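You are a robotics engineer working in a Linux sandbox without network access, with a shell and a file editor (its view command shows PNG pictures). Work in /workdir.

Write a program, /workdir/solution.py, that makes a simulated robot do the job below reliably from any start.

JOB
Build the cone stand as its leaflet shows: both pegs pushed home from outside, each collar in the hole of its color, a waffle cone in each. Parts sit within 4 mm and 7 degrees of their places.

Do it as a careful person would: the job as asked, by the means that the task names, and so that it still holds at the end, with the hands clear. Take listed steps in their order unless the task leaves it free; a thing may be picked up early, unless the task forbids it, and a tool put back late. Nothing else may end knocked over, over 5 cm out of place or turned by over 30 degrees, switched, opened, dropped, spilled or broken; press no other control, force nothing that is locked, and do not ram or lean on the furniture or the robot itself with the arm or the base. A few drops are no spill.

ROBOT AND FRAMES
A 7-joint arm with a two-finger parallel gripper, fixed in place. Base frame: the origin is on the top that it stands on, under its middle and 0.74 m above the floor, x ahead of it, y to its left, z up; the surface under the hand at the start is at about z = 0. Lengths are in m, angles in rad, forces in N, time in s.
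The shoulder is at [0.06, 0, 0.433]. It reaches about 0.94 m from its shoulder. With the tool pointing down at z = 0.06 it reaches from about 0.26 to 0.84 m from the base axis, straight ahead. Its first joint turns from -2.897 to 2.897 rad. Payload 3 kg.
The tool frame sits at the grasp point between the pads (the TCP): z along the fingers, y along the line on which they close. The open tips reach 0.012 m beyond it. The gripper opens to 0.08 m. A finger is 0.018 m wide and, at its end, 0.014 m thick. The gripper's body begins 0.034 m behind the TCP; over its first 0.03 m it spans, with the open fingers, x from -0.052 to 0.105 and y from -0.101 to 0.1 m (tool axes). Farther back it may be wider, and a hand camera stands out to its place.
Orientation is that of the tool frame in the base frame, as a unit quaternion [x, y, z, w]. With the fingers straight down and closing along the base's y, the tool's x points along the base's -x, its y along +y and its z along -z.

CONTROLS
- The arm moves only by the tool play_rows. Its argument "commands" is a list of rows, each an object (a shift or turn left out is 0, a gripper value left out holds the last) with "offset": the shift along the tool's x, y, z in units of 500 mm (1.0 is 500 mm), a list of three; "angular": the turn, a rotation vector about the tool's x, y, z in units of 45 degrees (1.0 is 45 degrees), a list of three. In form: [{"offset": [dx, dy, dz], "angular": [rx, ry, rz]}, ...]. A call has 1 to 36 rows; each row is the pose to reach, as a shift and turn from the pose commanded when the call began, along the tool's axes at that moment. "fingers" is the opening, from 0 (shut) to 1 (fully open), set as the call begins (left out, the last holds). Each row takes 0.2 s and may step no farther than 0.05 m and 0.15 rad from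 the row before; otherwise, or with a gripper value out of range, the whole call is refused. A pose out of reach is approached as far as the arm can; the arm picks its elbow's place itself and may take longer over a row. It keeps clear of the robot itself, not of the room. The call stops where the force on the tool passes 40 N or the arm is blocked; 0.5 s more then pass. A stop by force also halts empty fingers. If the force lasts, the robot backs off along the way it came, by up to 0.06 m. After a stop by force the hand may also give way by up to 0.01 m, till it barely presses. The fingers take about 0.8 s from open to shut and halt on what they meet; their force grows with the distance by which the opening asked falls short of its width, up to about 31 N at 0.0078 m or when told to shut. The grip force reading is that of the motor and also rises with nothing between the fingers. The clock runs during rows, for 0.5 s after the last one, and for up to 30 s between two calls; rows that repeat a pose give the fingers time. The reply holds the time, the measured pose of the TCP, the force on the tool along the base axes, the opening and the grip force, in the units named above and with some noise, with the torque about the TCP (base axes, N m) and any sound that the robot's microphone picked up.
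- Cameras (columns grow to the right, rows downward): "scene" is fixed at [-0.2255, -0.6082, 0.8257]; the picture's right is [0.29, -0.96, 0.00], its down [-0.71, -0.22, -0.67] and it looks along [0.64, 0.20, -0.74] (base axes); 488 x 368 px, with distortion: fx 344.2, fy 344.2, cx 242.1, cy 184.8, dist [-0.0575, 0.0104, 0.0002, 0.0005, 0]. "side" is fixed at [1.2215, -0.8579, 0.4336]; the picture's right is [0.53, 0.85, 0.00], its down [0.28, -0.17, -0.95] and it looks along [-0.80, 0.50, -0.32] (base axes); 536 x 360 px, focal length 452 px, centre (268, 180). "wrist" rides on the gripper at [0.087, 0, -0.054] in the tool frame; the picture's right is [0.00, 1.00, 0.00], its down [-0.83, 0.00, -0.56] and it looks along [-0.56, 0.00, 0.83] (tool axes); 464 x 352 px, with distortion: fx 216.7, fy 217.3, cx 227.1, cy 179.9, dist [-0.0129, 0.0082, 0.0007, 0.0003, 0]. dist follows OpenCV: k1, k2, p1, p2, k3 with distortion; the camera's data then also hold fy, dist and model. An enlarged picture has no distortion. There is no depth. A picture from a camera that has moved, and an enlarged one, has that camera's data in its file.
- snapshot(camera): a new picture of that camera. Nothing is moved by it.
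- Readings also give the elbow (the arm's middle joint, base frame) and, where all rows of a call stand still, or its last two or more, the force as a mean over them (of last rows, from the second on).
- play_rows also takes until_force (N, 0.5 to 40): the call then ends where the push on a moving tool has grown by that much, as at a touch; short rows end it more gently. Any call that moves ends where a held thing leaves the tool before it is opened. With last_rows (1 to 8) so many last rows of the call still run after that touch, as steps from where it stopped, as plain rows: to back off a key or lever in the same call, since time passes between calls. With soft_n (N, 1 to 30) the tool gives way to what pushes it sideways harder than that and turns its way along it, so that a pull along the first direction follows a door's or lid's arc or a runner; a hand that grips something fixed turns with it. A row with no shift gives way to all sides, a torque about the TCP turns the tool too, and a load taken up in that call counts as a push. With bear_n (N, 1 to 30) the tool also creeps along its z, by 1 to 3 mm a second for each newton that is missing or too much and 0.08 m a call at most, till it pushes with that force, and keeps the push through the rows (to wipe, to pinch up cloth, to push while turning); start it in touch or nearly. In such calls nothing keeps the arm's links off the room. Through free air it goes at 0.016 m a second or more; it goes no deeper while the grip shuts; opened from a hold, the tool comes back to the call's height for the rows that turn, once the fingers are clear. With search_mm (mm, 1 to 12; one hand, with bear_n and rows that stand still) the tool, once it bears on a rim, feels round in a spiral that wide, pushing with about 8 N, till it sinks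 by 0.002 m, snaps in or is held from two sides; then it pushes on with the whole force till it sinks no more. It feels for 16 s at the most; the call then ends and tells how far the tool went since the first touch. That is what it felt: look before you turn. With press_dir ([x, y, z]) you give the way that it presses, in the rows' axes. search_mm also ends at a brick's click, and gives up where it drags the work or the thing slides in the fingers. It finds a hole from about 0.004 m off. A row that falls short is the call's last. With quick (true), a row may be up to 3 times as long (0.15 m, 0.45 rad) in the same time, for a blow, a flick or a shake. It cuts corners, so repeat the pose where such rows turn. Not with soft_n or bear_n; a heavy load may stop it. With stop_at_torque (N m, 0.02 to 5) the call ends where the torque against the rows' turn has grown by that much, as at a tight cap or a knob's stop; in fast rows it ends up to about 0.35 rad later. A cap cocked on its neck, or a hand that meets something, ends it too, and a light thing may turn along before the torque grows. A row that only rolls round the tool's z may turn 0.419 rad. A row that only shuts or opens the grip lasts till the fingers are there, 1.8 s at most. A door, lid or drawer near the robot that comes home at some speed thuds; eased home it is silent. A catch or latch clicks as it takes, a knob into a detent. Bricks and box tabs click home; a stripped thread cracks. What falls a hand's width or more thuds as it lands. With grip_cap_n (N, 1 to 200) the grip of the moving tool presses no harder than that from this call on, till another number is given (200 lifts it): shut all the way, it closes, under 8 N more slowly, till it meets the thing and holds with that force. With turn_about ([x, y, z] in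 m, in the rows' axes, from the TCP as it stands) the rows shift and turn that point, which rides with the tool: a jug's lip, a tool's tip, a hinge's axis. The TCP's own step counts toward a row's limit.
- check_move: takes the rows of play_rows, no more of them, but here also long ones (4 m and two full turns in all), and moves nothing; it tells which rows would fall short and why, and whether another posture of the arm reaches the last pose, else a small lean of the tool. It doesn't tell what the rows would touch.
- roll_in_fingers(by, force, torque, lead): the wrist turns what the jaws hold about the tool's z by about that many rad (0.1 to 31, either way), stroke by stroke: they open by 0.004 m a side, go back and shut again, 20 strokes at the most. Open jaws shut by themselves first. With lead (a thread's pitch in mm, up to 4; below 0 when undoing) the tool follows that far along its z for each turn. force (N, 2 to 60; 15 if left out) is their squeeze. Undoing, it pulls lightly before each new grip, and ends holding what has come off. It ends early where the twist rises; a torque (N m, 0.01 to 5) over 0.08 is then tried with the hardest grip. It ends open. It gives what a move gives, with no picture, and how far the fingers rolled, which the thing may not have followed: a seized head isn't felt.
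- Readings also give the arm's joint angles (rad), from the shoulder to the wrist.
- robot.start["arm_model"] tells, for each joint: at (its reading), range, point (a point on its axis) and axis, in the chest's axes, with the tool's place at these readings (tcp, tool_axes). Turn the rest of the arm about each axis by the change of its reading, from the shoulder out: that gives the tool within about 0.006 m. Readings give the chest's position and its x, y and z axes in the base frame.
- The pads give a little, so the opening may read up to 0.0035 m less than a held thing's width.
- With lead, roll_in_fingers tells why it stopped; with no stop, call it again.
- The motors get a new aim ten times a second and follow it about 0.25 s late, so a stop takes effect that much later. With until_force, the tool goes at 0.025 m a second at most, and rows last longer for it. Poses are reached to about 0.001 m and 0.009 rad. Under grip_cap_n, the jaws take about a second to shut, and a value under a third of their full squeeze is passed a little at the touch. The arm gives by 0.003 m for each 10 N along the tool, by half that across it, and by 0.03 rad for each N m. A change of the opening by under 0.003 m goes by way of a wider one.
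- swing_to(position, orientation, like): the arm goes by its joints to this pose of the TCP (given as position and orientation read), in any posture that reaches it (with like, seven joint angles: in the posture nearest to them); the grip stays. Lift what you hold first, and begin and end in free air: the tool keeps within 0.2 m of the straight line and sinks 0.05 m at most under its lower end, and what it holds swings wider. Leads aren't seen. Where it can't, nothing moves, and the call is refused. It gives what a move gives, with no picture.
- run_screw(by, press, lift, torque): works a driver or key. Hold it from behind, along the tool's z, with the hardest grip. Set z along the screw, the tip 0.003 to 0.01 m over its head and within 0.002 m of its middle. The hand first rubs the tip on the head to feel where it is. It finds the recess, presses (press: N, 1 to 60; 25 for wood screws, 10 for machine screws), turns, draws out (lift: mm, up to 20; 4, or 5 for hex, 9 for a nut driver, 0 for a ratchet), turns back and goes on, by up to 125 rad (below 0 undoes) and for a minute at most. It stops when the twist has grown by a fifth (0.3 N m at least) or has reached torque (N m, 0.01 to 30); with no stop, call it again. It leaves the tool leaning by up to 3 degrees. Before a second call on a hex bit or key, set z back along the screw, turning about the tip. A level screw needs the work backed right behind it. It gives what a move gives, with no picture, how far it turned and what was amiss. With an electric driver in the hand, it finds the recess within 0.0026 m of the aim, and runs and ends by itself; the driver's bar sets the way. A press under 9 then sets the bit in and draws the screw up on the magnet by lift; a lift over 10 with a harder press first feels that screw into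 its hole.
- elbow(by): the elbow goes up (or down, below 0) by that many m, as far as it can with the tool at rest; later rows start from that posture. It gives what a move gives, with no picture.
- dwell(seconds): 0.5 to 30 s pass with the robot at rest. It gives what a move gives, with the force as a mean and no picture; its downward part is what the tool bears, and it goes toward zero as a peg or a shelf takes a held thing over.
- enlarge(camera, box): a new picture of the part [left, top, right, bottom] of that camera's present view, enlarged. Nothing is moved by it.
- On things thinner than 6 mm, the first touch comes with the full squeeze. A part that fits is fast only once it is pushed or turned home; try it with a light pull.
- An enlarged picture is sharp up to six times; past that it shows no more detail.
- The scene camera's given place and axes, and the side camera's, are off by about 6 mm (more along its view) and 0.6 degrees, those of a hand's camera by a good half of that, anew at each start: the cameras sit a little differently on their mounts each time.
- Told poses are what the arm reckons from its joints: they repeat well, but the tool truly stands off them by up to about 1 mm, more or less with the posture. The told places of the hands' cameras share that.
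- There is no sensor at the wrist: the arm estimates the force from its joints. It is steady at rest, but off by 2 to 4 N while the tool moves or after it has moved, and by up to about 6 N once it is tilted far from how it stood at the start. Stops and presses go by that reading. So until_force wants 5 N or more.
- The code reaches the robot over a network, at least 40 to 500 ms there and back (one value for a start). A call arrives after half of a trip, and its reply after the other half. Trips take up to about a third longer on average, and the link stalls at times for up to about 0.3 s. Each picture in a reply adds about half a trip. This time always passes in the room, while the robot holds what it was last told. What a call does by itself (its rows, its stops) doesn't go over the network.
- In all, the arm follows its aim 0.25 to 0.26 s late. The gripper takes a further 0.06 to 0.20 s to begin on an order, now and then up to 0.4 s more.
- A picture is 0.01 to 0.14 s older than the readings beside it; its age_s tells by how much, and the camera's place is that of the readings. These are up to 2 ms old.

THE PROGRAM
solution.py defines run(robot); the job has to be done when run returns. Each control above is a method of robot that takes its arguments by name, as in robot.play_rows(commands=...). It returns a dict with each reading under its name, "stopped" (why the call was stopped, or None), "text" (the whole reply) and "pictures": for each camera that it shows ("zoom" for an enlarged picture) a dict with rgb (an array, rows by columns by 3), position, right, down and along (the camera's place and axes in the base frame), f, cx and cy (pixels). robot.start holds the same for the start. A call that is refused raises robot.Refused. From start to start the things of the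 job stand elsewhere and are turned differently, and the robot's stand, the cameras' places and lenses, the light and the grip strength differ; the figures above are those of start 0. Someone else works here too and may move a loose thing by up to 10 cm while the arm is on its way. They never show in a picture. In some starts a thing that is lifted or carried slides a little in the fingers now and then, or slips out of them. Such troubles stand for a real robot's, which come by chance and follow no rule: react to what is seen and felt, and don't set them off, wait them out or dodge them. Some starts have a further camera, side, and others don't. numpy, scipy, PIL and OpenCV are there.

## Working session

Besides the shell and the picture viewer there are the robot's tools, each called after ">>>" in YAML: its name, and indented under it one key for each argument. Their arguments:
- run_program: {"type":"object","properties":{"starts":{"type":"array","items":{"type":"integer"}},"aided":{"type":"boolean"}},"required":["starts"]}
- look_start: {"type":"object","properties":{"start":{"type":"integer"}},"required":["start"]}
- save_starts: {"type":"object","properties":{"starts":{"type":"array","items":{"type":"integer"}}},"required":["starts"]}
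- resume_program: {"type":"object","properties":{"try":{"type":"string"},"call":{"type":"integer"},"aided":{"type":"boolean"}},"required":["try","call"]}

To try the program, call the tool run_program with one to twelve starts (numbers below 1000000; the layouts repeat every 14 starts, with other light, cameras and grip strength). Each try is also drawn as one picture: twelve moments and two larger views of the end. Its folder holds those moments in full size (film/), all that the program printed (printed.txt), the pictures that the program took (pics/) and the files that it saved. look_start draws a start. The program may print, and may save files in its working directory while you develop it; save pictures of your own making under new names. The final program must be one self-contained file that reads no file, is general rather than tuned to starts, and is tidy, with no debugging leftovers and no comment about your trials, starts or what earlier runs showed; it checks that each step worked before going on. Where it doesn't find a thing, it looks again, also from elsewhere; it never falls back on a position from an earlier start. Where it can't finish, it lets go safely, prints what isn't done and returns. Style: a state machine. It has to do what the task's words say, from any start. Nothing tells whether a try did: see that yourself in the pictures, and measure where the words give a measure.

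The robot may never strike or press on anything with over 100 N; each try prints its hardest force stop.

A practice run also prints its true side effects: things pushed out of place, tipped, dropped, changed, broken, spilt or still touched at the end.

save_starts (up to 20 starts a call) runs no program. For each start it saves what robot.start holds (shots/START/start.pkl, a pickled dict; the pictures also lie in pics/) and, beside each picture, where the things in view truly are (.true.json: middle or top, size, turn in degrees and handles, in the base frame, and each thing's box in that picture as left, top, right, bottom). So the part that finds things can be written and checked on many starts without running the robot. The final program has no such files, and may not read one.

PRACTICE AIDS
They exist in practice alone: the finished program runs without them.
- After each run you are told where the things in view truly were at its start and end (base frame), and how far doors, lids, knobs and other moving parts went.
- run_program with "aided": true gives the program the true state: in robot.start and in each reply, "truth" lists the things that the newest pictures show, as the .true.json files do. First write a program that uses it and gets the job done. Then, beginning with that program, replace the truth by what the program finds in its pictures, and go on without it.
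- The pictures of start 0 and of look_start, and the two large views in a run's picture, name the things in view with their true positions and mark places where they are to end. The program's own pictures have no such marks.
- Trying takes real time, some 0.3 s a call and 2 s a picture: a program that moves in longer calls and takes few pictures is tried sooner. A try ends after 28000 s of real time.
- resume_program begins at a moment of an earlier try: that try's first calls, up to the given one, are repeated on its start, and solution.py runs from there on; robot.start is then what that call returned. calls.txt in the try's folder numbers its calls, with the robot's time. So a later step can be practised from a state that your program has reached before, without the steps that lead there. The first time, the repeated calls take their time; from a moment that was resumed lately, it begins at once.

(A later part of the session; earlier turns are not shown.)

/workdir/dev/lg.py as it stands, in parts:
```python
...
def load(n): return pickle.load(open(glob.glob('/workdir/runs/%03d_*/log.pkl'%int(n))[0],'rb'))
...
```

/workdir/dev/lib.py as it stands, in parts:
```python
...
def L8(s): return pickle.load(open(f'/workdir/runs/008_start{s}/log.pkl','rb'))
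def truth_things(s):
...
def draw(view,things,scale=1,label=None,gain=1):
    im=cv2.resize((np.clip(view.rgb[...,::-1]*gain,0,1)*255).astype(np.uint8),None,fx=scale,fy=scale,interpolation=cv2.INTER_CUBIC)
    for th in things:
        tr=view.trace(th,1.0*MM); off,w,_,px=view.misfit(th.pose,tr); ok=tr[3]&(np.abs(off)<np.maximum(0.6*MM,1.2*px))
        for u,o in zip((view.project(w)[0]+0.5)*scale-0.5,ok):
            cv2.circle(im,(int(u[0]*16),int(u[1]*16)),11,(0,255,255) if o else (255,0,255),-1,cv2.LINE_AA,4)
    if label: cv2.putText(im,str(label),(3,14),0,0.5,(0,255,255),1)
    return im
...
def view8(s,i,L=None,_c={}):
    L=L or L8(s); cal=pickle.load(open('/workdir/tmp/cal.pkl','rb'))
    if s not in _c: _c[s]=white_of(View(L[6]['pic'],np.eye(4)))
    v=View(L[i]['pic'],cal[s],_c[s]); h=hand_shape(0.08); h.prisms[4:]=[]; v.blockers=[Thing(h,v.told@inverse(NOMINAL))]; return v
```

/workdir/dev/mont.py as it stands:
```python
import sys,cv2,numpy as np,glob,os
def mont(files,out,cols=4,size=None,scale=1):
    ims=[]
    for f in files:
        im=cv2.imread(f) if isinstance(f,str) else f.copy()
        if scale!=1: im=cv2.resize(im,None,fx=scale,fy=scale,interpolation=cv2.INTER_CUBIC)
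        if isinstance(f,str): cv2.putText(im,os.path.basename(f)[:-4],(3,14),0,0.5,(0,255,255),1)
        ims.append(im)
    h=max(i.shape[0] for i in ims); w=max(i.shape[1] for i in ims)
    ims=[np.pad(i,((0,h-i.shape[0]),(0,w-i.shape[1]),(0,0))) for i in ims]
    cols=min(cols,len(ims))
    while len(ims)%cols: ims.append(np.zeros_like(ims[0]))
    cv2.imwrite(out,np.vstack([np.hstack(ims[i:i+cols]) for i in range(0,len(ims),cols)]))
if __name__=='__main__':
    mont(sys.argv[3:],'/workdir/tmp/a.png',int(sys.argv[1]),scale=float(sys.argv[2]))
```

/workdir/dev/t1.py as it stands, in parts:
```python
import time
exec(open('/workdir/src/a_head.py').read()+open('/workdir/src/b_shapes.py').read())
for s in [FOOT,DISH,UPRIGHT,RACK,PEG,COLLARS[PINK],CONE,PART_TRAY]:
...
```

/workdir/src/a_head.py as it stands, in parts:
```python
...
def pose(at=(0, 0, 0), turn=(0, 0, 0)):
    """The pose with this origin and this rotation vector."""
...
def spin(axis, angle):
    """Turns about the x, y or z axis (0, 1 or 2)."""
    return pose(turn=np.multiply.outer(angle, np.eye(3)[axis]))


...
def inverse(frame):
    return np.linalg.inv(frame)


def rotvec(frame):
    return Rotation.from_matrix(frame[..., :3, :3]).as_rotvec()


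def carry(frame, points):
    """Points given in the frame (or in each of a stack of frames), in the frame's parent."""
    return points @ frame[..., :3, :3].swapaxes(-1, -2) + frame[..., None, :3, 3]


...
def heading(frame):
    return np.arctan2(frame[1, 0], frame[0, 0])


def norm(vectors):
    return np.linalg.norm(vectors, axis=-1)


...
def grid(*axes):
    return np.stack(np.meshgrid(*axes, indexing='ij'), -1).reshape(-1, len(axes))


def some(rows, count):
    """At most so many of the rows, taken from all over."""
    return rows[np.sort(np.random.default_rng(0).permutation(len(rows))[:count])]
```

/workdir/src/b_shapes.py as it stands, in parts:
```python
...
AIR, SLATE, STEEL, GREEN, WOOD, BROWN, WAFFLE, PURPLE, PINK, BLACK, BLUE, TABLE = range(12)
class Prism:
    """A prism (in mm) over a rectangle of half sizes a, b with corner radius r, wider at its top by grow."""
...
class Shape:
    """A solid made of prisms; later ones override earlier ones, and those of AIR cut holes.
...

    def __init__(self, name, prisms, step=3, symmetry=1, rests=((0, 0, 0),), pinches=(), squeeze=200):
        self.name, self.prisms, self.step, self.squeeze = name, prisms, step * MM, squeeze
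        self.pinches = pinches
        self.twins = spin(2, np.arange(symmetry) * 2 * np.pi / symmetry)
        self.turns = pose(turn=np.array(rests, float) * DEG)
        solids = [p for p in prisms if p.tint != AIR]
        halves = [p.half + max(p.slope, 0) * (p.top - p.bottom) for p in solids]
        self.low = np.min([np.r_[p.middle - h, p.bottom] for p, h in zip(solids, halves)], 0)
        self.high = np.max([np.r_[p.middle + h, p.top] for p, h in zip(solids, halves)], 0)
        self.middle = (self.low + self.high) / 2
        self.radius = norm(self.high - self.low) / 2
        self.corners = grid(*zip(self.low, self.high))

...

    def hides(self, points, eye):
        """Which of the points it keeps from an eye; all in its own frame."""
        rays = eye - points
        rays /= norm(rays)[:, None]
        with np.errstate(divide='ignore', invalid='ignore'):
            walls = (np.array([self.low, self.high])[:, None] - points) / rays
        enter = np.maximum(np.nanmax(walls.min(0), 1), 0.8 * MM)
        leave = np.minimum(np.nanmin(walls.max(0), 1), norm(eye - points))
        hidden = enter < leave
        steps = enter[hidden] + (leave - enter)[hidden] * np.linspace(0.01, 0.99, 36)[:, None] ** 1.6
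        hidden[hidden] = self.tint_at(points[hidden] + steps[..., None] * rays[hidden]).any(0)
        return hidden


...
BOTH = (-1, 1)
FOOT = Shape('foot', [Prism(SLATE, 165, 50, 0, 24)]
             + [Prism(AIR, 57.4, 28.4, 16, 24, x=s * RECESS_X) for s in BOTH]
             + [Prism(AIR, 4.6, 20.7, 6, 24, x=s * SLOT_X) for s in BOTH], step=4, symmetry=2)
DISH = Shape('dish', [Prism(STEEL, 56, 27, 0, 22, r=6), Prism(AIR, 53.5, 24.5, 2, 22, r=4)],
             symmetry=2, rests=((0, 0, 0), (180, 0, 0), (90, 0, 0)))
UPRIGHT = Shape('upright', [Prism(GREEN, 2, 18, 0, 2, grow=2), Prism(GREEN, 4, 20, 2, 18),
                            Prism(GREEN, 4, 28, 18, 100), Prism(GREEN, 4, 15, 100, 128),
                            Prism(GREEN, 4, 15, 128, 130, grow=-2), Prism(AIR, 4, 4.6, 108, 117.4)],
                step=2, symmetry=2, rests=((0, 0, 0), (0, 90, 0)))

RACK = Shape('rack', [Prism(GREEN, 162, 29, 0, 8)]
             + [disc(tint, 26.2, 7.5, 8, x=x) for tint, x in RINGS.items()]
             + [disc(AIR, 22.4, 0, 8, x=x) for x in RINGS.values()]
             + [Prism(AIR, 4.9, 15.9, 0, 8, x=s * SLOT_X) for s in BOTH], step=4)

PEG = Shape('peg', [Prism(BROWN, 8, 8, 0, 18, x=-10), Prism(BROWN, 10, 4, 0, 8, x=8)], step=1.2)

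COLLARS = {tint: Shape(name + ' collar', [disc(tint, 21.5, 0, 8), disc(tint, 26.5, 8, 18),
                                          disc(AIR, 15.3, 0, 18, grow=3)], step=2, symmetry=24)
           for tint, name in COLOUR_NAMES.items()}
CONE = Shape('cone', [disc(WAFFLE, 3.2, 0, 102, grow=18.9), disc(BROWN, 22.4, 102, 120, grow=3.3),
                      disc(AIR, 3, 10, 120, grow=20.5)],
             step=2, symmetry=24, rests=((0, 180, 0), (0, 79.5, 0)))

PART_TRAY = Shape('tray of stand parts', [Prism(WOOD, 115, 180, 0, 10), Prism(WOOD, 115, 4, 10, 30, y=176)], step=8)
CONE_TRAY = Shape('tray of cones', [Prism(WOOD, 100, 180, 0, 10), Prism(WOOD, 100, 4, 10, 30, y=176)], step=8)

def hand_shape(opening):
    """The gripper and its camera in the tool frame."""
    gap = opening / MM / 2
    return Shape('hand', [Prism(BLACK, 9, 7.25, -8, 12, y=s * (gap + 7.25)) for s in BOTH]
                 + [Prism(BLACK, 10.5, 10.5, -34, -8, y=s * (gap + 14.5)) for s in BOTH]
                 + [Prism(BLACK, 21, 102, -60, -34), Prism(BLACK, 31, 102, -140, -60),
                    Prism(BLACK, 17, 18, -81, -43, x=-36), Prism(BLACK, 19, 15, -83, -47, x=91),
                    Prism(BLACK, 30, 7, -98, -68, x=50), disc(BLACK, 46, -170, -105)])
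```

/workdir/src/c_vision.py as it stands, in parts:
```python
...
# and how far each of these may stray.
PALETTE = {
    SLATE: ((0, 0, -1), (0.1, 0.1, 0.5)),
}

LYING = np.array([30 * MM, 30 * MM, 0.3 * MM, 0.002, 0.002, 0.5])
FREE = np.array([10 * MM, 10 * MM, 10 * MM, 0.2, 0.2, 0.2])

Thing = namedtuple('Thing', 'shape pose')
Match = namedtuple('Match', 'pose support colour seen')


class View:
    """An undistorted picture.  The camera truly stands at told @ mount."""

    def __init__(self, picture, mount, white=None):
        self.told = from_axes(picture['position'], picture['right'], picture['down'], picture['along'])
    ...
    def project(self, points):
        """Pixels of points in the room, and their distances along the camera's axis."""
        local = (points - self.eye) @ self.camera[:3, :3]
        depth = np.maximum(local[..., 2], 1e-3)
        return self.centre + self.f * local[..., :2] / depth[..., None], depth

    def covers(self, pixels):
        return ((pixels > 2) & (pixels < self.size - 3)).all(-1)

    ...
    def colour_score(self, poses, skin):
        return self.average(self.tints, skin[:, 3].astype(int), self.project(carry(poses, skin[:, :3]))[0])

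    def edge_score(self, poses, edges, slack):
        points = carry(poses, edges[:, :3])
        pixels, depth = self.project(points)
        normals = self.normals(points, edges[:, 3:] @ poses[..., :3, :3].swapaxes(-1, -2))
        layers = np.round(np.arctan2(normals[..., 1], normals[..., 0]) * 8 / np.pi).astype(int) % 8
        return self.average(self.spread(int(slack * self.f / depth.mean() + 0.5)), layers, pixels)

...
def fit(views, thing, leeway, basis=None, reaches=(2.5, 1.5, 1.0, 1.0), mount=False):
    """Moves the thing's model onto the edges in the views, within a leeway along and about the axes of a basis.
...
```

View /workdir/tmp/a.png

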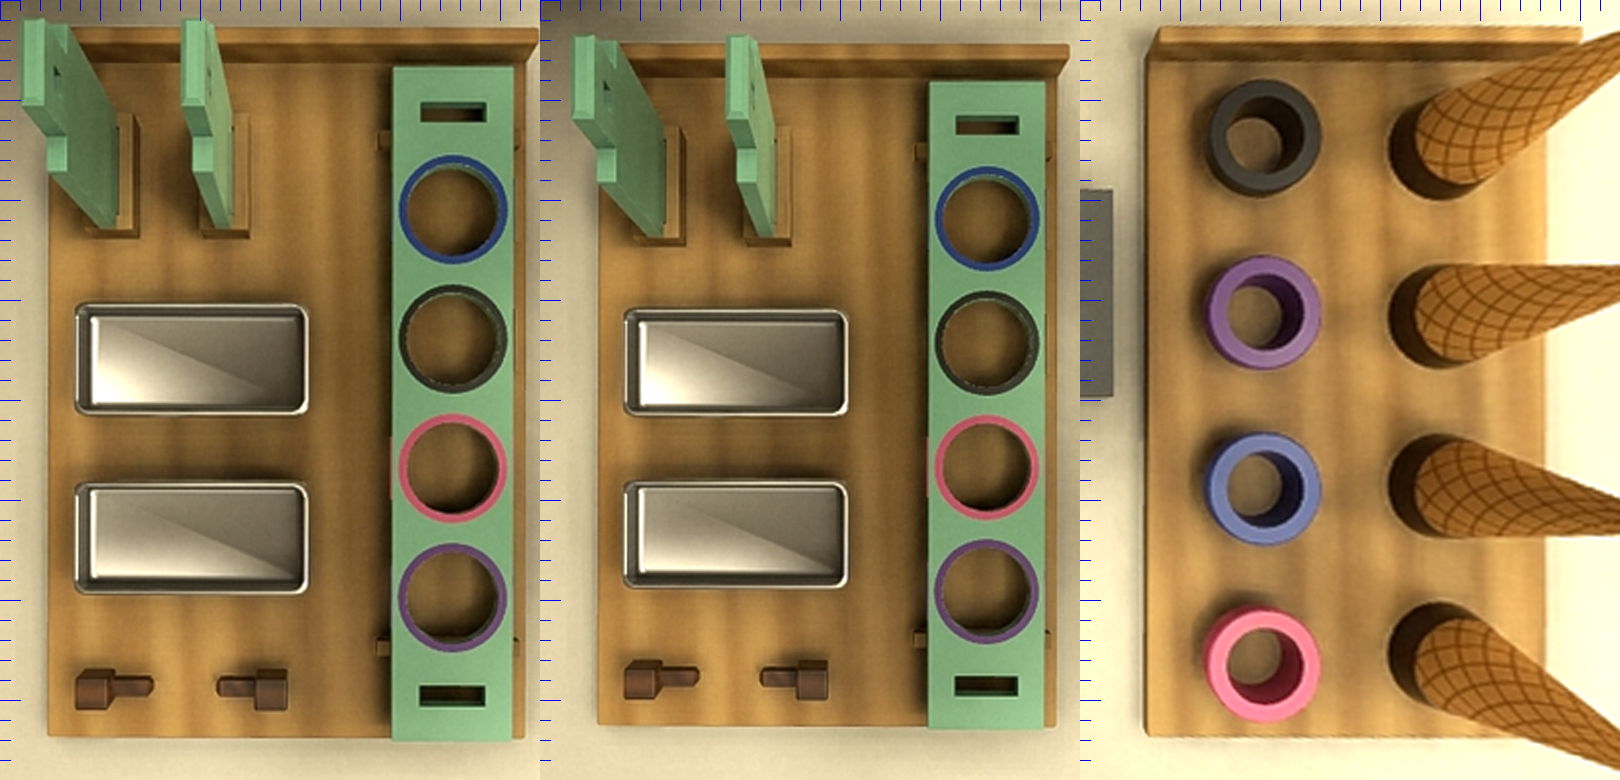

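```bash
cd /workdir; python3 - <<'E'
s=open('src/b_shapes.py').read()
i=s.index("PART_TRAY ="); j=s.index("def hand_shape")
s=s[:i]+'''PART_TRAY = Shape('tray of stand parts', [Prism(WOOD, 119.5, 172, 0, 10), Prism(WOOD, 119.5, 4, 10, 34, y=168)]
                  + [Prism(WOOD, 35, 3.5, 10, 18, x=80, y=s * 124 - 5.5) for s in BOTH]
                  + [Prism(WOOD, 12, 29, 10, 27, x=x, y=105.5) for x in (-85, -30)], step=6)
CONE_TRAY = Shape('tray of cones', [Prism(WOOD, 100, 172, 0, 10), Prism(WOOD, 100, 4, 10, 34, y=168)], step=6)


'''+s[j:]
s=s.replace("pinches=(), squeeze=200):","lifts=(0,), pinches=(), squeeze=200):").replace("        self.pinches = pinches\n","        self.lifts, self.pinches = np.array(lifts) * MM, pinches\n")
s=s.replace("for s in BOTH], step=4)\n\nPEG","for s in BOTH], step=4, lifts=(8, 0))\n\nPEG")
s=s.replace("step=2, symmetry=2, rests=((0, 0, 0), (0, 90, 0)))","step=2, symmetry=2, rests=((0, 0, 0), (0, 90, 0)), lifts=(0.7,))")
s=s.replace('''    def hides(self''','''    def headings(self, frame):
        """The angle about the vertical after which it looks the same again as it lies."""
        return 2 * np.pi / (len(self.twins) if abs(frame[2, 2]) > 0.9 else 1)

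    def hides(self''')
open('src/b_shapes.py','w').write(s)
s=open('src/c_vision.py').read()
i=s.index("PALETTE ="); j=s.index("LYING =")
s=s[:i]+'''PALETTE = {
    SLATE: ((-0.02, 0.04, -1.1), (0.12, 0.14, 0.75)),
    STEEL: ((0.02, -0.03, -0.75), (0.16, 0.2, 0.65)),
    GREEN: ((-0.28, -0.12, -0.6), (0.2, 0.2, 1.0)),
    WOOD: ((0.24, -0.5, -0.4), (0.16, 0.28, 0.7)),
    BROWN: ((0.29, -0.38, -1.3), (0.2, 0.34, 0.8)),
    WAFFLE: ((0.36, -0.66, -0.4), (0.17, 0.28, 0.8)),
    PURPLE: ((0.28, 0.47, -0.7), (0.2, 0.24, 1.0)),
    PINK: ((0.62, 0.2, -0.4), (0.3, 0.17, 0.9)),
    BLACK: ((0.0, -0.12, -1.6), (0.3, 0.26, 0.85)),
    BLUE: ((-0.2, 0.48, -0.6), (0.3, 0.26, 1.0)),
    TABLE: ((0, 0, 0), (0.1, 0.15, 0.55)),
}

'''+s[j:]
s+='''def slide(view, thing, reach, step, basis):
    """The pose that suits the view best among those within reach along and about the axes of a basis."""
    steps = step / np.repeat([1, thing.shape.radius], 3)
    offsets = grid(*map(span, reach, steps))
    poses = basis @ pose(offsets[:, :3], offsets[:, 3:]) @ inverse(basis) @ thing.pose
    edges, skin = some(view.edges(thing), 110), view.skin(thing, 30)
    if len(edges) < 8 or len(skin) < 2:
        return thing
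    scores = np.concatenate([view.edge_score(part, edges, step / 2) + 0.3 * view.colour_score(part, skin)
                             for part in np.array_split(poses, 1 + len(poses) // 3000)])
    return Thing(thing.shape, poses[np.argmax(scores - 0.02 * norm(offsets / (np.array(reach) + 1e-9)))])


def locate(view, thing, reach=10 * MM, turn=10 * DEG):
    """Fits a thing that lies within reach and turn of where it is thought to lie."""
    turn *= thing.shape.headings(thing.pose) > 1
    for step in (max(3 * MM, reach / 7), 1.5 * MM):
        basis = pose(carry(thing.pose, thing.shape.middle[None])[0])
        thing = slide(view, thing, (reach, reach, 0, 0, 0, turn), step, basis)
        reach, turn = step, min(turn, 1.5 * step / thing.shape.radius)
    return fit([view], thing, LYING)


def guesses(view, shape, rest, places, count):
    """The poses, lying in this rest at one of the places, whose colours stand out best in the view."""
    above = View.__new__(View)
    skin = shape.skin[~shape.hides(shape.skin[:, :3], carry(inverse(rest), UP[None])[0])] if 0 else shape.skin
    skin = some(skin, 400)
    skin = skin[~shape.hides(skin[:, :3], carry(inverse(rest), 2 * UP[None])[0])]
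    tints, counts = np.unique(skin[:, 3], return_counts=True)
    skin = np.vstack([some(skin[skin[:, 3] == tint], int(np.ceil(40 * number / len(skin))))
                      for tint, number in zip(tints, counts)])
    hull = cv2.convexHull(carry(rest, shape.points)[:, :2].astype(np.float32))[:, 0]
    border = some(np.concatenate(np.linspace(hull, np.roll(hull, 1, 0), 6)), 24)
    border = np.c_[border * (1 + 8 * MM / np.abs(hull).max(0)), np.zeros(len(border))]
    border = np.c_[carry(inverse(rest), border), np.full(len(border), tints[counts.argmax()])]

    def score(poses):
        return view.colour_score(poses, skin) - 0.5 * view.colour_score(poses, border)

    period = shape.headings(rest)
    turns = spin(2, np.arange(0, period, min(0.4, 15 * MM / shape.radius)) if period > 1 else [0.0]) @ rest
    places = pose(places)
    scores = np.array([score(places @ turn) for turn in turns])
    best, poses = scores.max(0), places @ turns[scores.argmax(0)]
    found = []
    while len(found) < count and best.max() > 0.1:
        found.append(poses[best.argmax()])
        best[norm(places[:, :2, 3] - places[best.argmax(), :2, 3]) < 22 * MM] = 0
    return found


'''
s=s.replace('''    above = View.__new__(View)
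    skin = shape.skin[~shape.hides(shape.skin[:, :3], carry(inverse(rest), UP[None])[0])] if 0 else shape.skin
    skin = some(skin, 400)
''','''    skin = some(shape.skin, 400)
''')
open('src/c_vision.py','w').write(s)
E
cat > dev/t5.py <<'E'
exec(open('/workdir/dev/lib.py').read())
from collections import defaultdict
R=defaultdict(list); ims=[]; tm=defaultdict(float)
for s in eval(sys.argv[1]):
    L=L8(s); T=truth_things(s)
    for i,shapes in ((2,[PART_TRAY,RACK,DISH,UPRIGHT,PEG,COLLARS[BLACK],CONE]),(4,[CONE_TRAY,*COLLARS.values(),CONE,PEG,DISH]),(6,[FOOT,DISH])):
        v=view8(s,i,L); shown=[]
        for sh in shapes:
            t0=time.time()
            step=np.clip(sh.radius/10,4*MM,12*MM)
            P=np.c_[grid(np.arange(-0.1,1,step),np.arange(-0.55,-0.1,step))]; P=np.c_[P,0*P[:,0]+(0 if sh in (FOOT,PART_TRAY,CONE_TRAY) else 0.01+sh.lifts[0])]
            P=P[v.covers(v.project(P)[0])]
            for ri,rest in enumerate(sh.rests):
              for k,g in enumerate(guesses(v,sh,rest,P,6 if sh.radius<0.1 else 3)):
                m=locate(v,Thing(sh,g),reach=max(8*MM,1.5*step),turn=min(0.4,15*MM/sh.radius))
                d=[norm((m.pose-t.pose)[:3,3]) for t in T if t.shape is sh and norm(rotvec(inverse(t.pose)@m.pose@sh.twins)).min()<0.2]
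                good=(min(d+[1])<0.005) if sh not in (PART_TRAY,CONE_TRAY) else m.support>0.5
                R[sh.name,i,ri,good].append((m.support,m.colour,m.seen,k))
                if good: shown.append(Thing(sh,m.pose))
                if sh in (PART_TRAY,CONE_TRAY) and s<3: print(s,sh.name,m.pose[:2,3]*1e3,'%.1f'%(heading(m.pose)/DEG),np.array(m[1:]))
            tm[sh.name]+=time.time()-t0
        if s in (0,7) and i<6: ims.append(draw(v,shown,1.6))
for k in sorted(R):
    a=np.array(R[k]); p=a[:,0]*a[:,1]**0.5; print(k,len(a),('min' if k[3] else 'max'),a.min(0)[:3] if k[3] else a.max(0)[:3],'merit %.2f'%(p.min() if k[3] else p.max()),a[p.argmax()] if not k[3] else '')
print({k:round(v,1) for k,v in tm.items()})
mont(ims,'/workdir/tmp/a.png',2)
E
time python3 dev/t5.py 'range(12)'
```

```text
0 tray of stand parts [ 197.19 -337.2 ] 164.7 [0.27 0.44 0.56]
0 tray of stand parts [ 143.21 -325.76] 179.9 [0.41 0.6  0.61]
0 tray of stand parts [ 170.72 -333.4 ] 171.5 [0.27 0.49 0.6 ]
0 tray of cones [ 818.21 -377.48] 17.7 [0.23 0.45 0.7 ]
0 tray of cones [ 770.96 -326.55] -37.7 [0.19 0.51 0.71]
0 tray of cones [ 756.6  -372.68] 2.4 [0.37 0.46 0.71]
1 tray of stand parts [ 134.1  -349.37] 159.5 [0.19 0.49 0.6 ]
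1 tray of stand parts [ 118.74 -332.2 ] 172.3 [0.26 0.53 0.6 ]
1 tray of stand parts [  90.98 -325.71] -176.8 [0.39 0.6  0.56]
1 tray of cones [ 731.04 -390.63] 12.7 [0.25 0.55 0.71]
1 tray of cones [ 746.18 -322.97] 18.0 [0.26 0.56 0.71]
1 tray of cones [ 702.63 -337.18] -0.1 [0.83 0.62 0.71]
2 tray of stand parts [ 118.84 -303.94] -171.6 [0.26 0.52 0.58]
2 tray of stand parts [  97.78 -324.83] 168.9 [0.23 0.52 0.57]
2 tray of stand parts [  54.31 -297.93] -163.4 [0.21 0.56 0.45]
2 tray of cones [ 757.34 -371.42] 19.3 [0.23 0.43 0.71]
2 tray of cones [ 701.37 -336.75] -0.5 [0.85 0.59 0.71]
2 tray of cones [ 686.42 -333.44] 5.9 [0.33 0.54 0.71]
('black collar', 2, 0, np.False_) 72 max [0.74 0.84 0.55] merit 0.60 [0.74 0.66 0.04 0.  ]
('black collar', 4, 0, np.False_) 61 max [0.83 0.69 0.17] merit 0.53 [0.71 0.56 0.08 4.  ]
('black collar', 4, 0, np.True_) 11 min [0.79 0.62 0.53] merit 0.66 
('blue collar', 4, 0, np.False_) 60 max [0.44 0.49 0.56] merit 0.28 [0.44 0.4  0.55 3.  ]
('blue collar', 4, 0, np.True_) 12 min [0.85 0.61 0.54] merit 0.70 
('cone', 2, 0, np.False_) 72 max [0.46 0.35 0.87] merit 0.20 [0.42 0.23 0.86 3.  ]
('cone', 2, 1, False) 72 max [0.49 0.55 1.07] merit 0.33 [0.45 0.54 0.89 0.  ]
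('cone', 4, 0, np.False_) 18 max [0.62 0.72 0.84] merit 0.53 [0.62 0.72 0.82 4.  ]
('cone', 4, 0, np.True_) 54 min [0.77 0.73 0.73] merit 0.67 
('cone', 4, 1, False) 72 max [0.66 0.72 1.06] merit 0.55 [0.66 0.7  1.04 5.  ]
('dish', 2, 0, False) 48 max [0.74 0.94 0.77] merit 0.60 [0.74 0.65 0.59 3.  ]
('dish', 2, 0, np.True_) 24 min [0.44 0.66 0.62] merit 0.41 
('dish', 2, 1, False) 72 max [0.95 0.92 0.39] merit 0.87 [0.93 0.87 0.38 0.  ]
('dish', 2, 2, False) 72 max [0.78 0.92 0.52] merit 0.61 [0.65 0.88 0.28 3.  ]
('dish', 4, 0, False) 72 max [0.54 0.95 0.64] merit 0.50 [0.54 0.83 0.54 0.  ]
('dish', 4, 1, False) 72 max [0.64 0.97 0.39] merit 0.62 [0.64 0.94 0.26 1.  ]
('dish', 4, 2, False) 72 max [0.76 0.95 0.52] merit 0.73 [0.76 0.92 0.25 0.  ]
('dish', 6, 0, np.False_) 72 max [0.54 0.99 0.74] merit 0.52 [0.54 0.92 0.58 1.  ]
('dish', 6, 1, False) 72 max [0.77 0.97 0.39] merit 0.76 [0.77 0.96 0.3  4.  ]
('dish', 6, 2, False) 72 max [0.58 0.98 0.59] merit 0.57 [0.58 0.94 0.39 3.  ]
('foot', 6, 0, np.False_) 8 max [0.69 0.94 0.56] merit 0.67 [0.69 0.93 0.47 2.  ]
('foot', 6, 0, np.True_) 28 min [0.64 0.9  0.5 ] merit 0.62 
('peg', 2, 0, False) 70 max [0.57 0.87 0.76] merit 0.50 [0.57 0.77 0.66 3.  ]
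('peg', 2, 0, np.True_) 2 min [0.64 0.7  0.74] merit 0.54 
('peg', 4, 0, False) 72 max [0.54 0.84 0.76] merit 0.48 [0.54 0.79 0.65 5.  ]
('pink collar', 4, 0, np.False_) 59 max [0.39 0.4  0.56] merit 0.21 [0.33 0.4  0.54 4.  ]
('pink collar', 4, 0, np.True_) 13 min [0.83 0.52 0.54] merit 0.63 
('purple collar', 4, 0, np.False_) 60 max [0.46 0.6  0.56] merit 0.31 [0.4  0.6  0.55 3.  ]
('purple collar', 4, 0, np.True_) 12 min [0.86 0.73 0.53] merit 0.74 
('rack', 2, 0, False) 24 max [0.94 0.65 0.8 ] merit 0.74 [0.93 0.64 0.76 1.  ]
('rack', 2, 0, np.True_) 12 min [0.9  0.7  0.72] merit 0.77 
('tray of cones', 4, 0, np.False_) 28 max [0.48 0.56 0.71] merit 0.32 [0.48 0.46 0.71 2.  ]
('tray of cones', 4, 0, np.True_) 8 min [0.5  0.5  0.71] merit 0.36 
('tray of stand parts', 2, 0, np.False_) 36 max [0.43 0.61 0.61] merit 0.33 [0.42 0.61 0.61 0.  ]
('upright', 2, 0, False) 56 max [0.61 0.77 0.64] merit 0.52 [0.61 0.73 0.44 5.  ]
('upright', 2, 0, np.True_) 16 min [0.29 0.75 0.56] merit 0.25 
('upright', 2, 1, False) 72 max [0.47 0.81 0.67] merit 0.34 [0.39 0.78 0.46 1.  ]
{'tray of stand parts': 11.2, 'rack': 8.6, 'dish': 72.9, 'upright': 15.0, 'peg': 30.8, 'black collar': 5.3, 'cone': 28.9, 'tray of cones': 12.3, 'purple collar': 3.2, 'pink collar': 3.2, 'blue collar': 3.1, 'foot': 7.0}
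real	3m23.051s
user	3m19.636s
sys	0m3.691s
```

View /workdir/tmp/a.png

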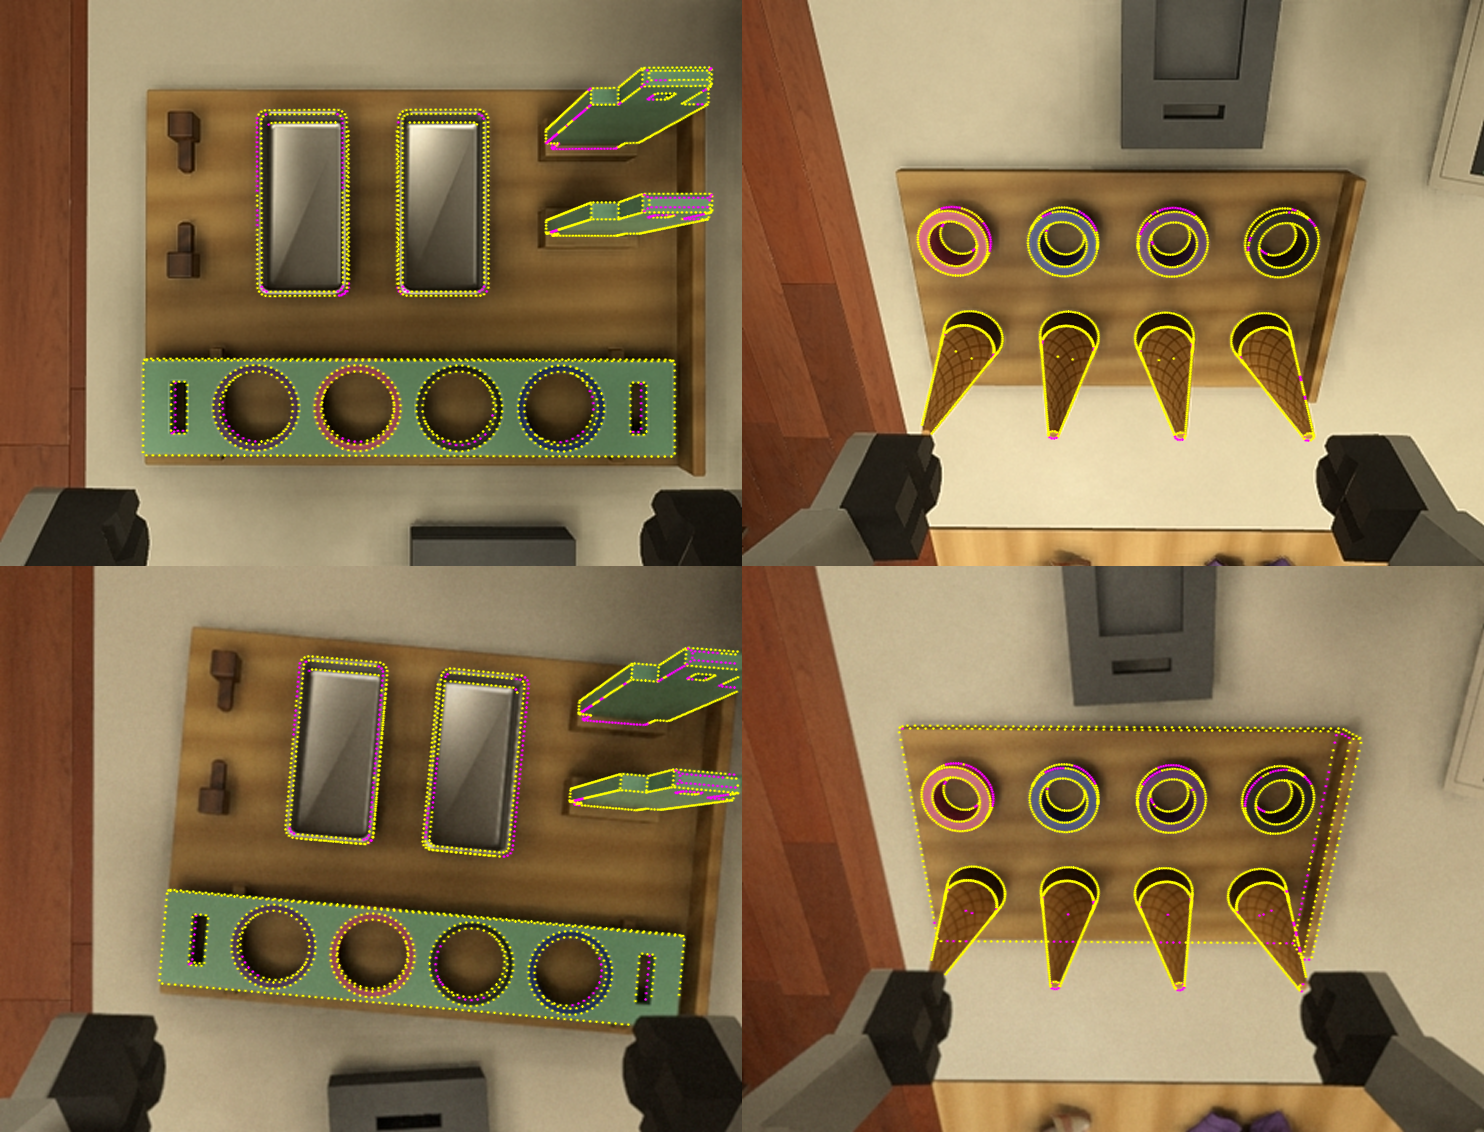

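```bash
cd /workdir; cat > dev/t6.py <<'E'
exec(open('/workdir/dev/lib.py').read())
L=pickle.load(open('/workdir/runs/006_start0/log.pkl','rb')); T=truth_things(0)
print([(i,e['name']) for i,e in enumerate(L)])
cal=pickle.load(open('/workdir/tmp/cal.pkl','rb'))[0]; ims=[]
for i,e in enumerate(L):
    if e['cam']!='wristzoom' or not any(k in e['name'] for k in sys.argv[1].split(',')): continue
    v=View(e['pic'],cal,np.array([0.76,0.71,0.57]))
    t=min(T,key=lambda t:norm(v.project(carry(t.pose,t.shape.middle[None]))[0][0]-v.size/2))
    m=locate(v,t,4*MM,3*DEG); print(i,t.shape.name,(m.pose-t.pose)[:3,3]*1e3,np.array(m[1:]),(fit([v],Thing(t.shape,m.pose),FREE).pose-t.pose)[:3,3]*1e3)
    ims.append(draw(v,[Thing(t.shape,m.pose)],1.4,i,1.2))
mont(ims[:9],'/workdir/tmp/a.png',3)
E
python3 dev/t6.py dish,peg
```

```text
[(0, 'full'), (1, 'rack0'), (2, 'rack1'), (3, 'rack2'), (4, 'rack3'), (5, 'dish0'), (6, 'dish1'), (7, 'peg0'), (8, 'peg1'), (9, 'full'), (10, 'rack0'), (11, 'rack1'), (12, 'rack2'), (13, 'rack3'), (14, 'dish0'), (15, 'dish1'), (16, 'peg0'), (17, 'peg1'), (18, 'upTop'), (19, 'upBot'), (20, 'full'), (21, 'upTop'), (22, 'upBot'), (23, 'full'), (24, 'dish0'), (25, 'dish1'), (26, 'peg0'), (27, 'peg1'), (28, 'full'), (29, 'peg0'), (30, 'peg1'), (31, 'full'), (32, 'peg0'), (33, 'peg1'), (34, 'dish1'), (35, 'full'), (36, 'collar1'), (37, 'collar2'), (38, 'cone1'), (39, 'cone2'), (40, 'full'), (41, 'collar1'), (42, 'collar2'), (43, 'cone1'), (44, 'cone2'), (45, 'scene'), (46, 'hand'), (47, 'side'), (48, 'hand'), (49, 'conesS'), (50, 'collarS')]
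5 dish [ 0.43  2.43 -0.01] [0.6  0.8  0.67] [ 0.51  2.49 -2.23]
6 dish [ 0.71  0.04 -0.13] [0.66 0.65 0.66] [-0.31 -0.62 -3.07]
7 peg [ 0.44  0.95 -0.03] [0.74 0.72 0.76] [ -5.19  -4.11 -12.75]
8 peg [ 0.67  0.3  -0.03] [0.76 0.58 0.68] [ -1.88  -4.91 -14.32]
14 dish [ 0.64  0.23 -0.1 ] [0.92 0.66 0.67] [ 0.69  0.18 -0.06]
15 dish [0.22 0.14 0.02] [0.85 0.61 0.73] [0.66 0.42 0.54]
16 peg [-0.47 -1.09 -0.03] [0.66 0.64 0.75] [-13.4   -9.39 -12.79]
17 peg [-0.29 -1.16 -0.02] [0.71 0.75 0.65] [ -9.94 -10.72 -14.92]
24 dish [ 1.36 -0.04 -0.13] [0.76 0.51 0.68] [ 1.07 -0.45 -1.21]
25 dish [-0.12 -0.19 -0.13] [0.73 0.48 0.68] [-0.28 -0.88 -0.95]
26 peg [ 1.03 -0.88 -0.09] [0.8  0.49 0.69] [-0.13 -5.64 -4.74]
27 peg [ 1.31 -1.16 -0.06] [0.86 0.58 0.72] [ 2.05 -4.75 -3.72]
29 peg [ 1.19 -0.46 -0.19] [0.87 0.52 0.69] [ 0.38 -3.55 -2.25]
30 peg [ 1.33 -0.82 -0.18] [0.86 0.52 0.71] [ 2.38 -3.37 -1.95]
32 peg [ 1.14  0.65 -0.04] [0.85 0.65 0.38] [ 1.29  0.67 -2.88]
33 peg [ 1.48  0.54 -0.08] [0.86 0.41 0.64] [ 2.21  0.57 -2.57]
34 dish [ 1.63  0.68 -0.01] [0.54 0.66 0.74] [ 1.65  1.83 -1.91]
```

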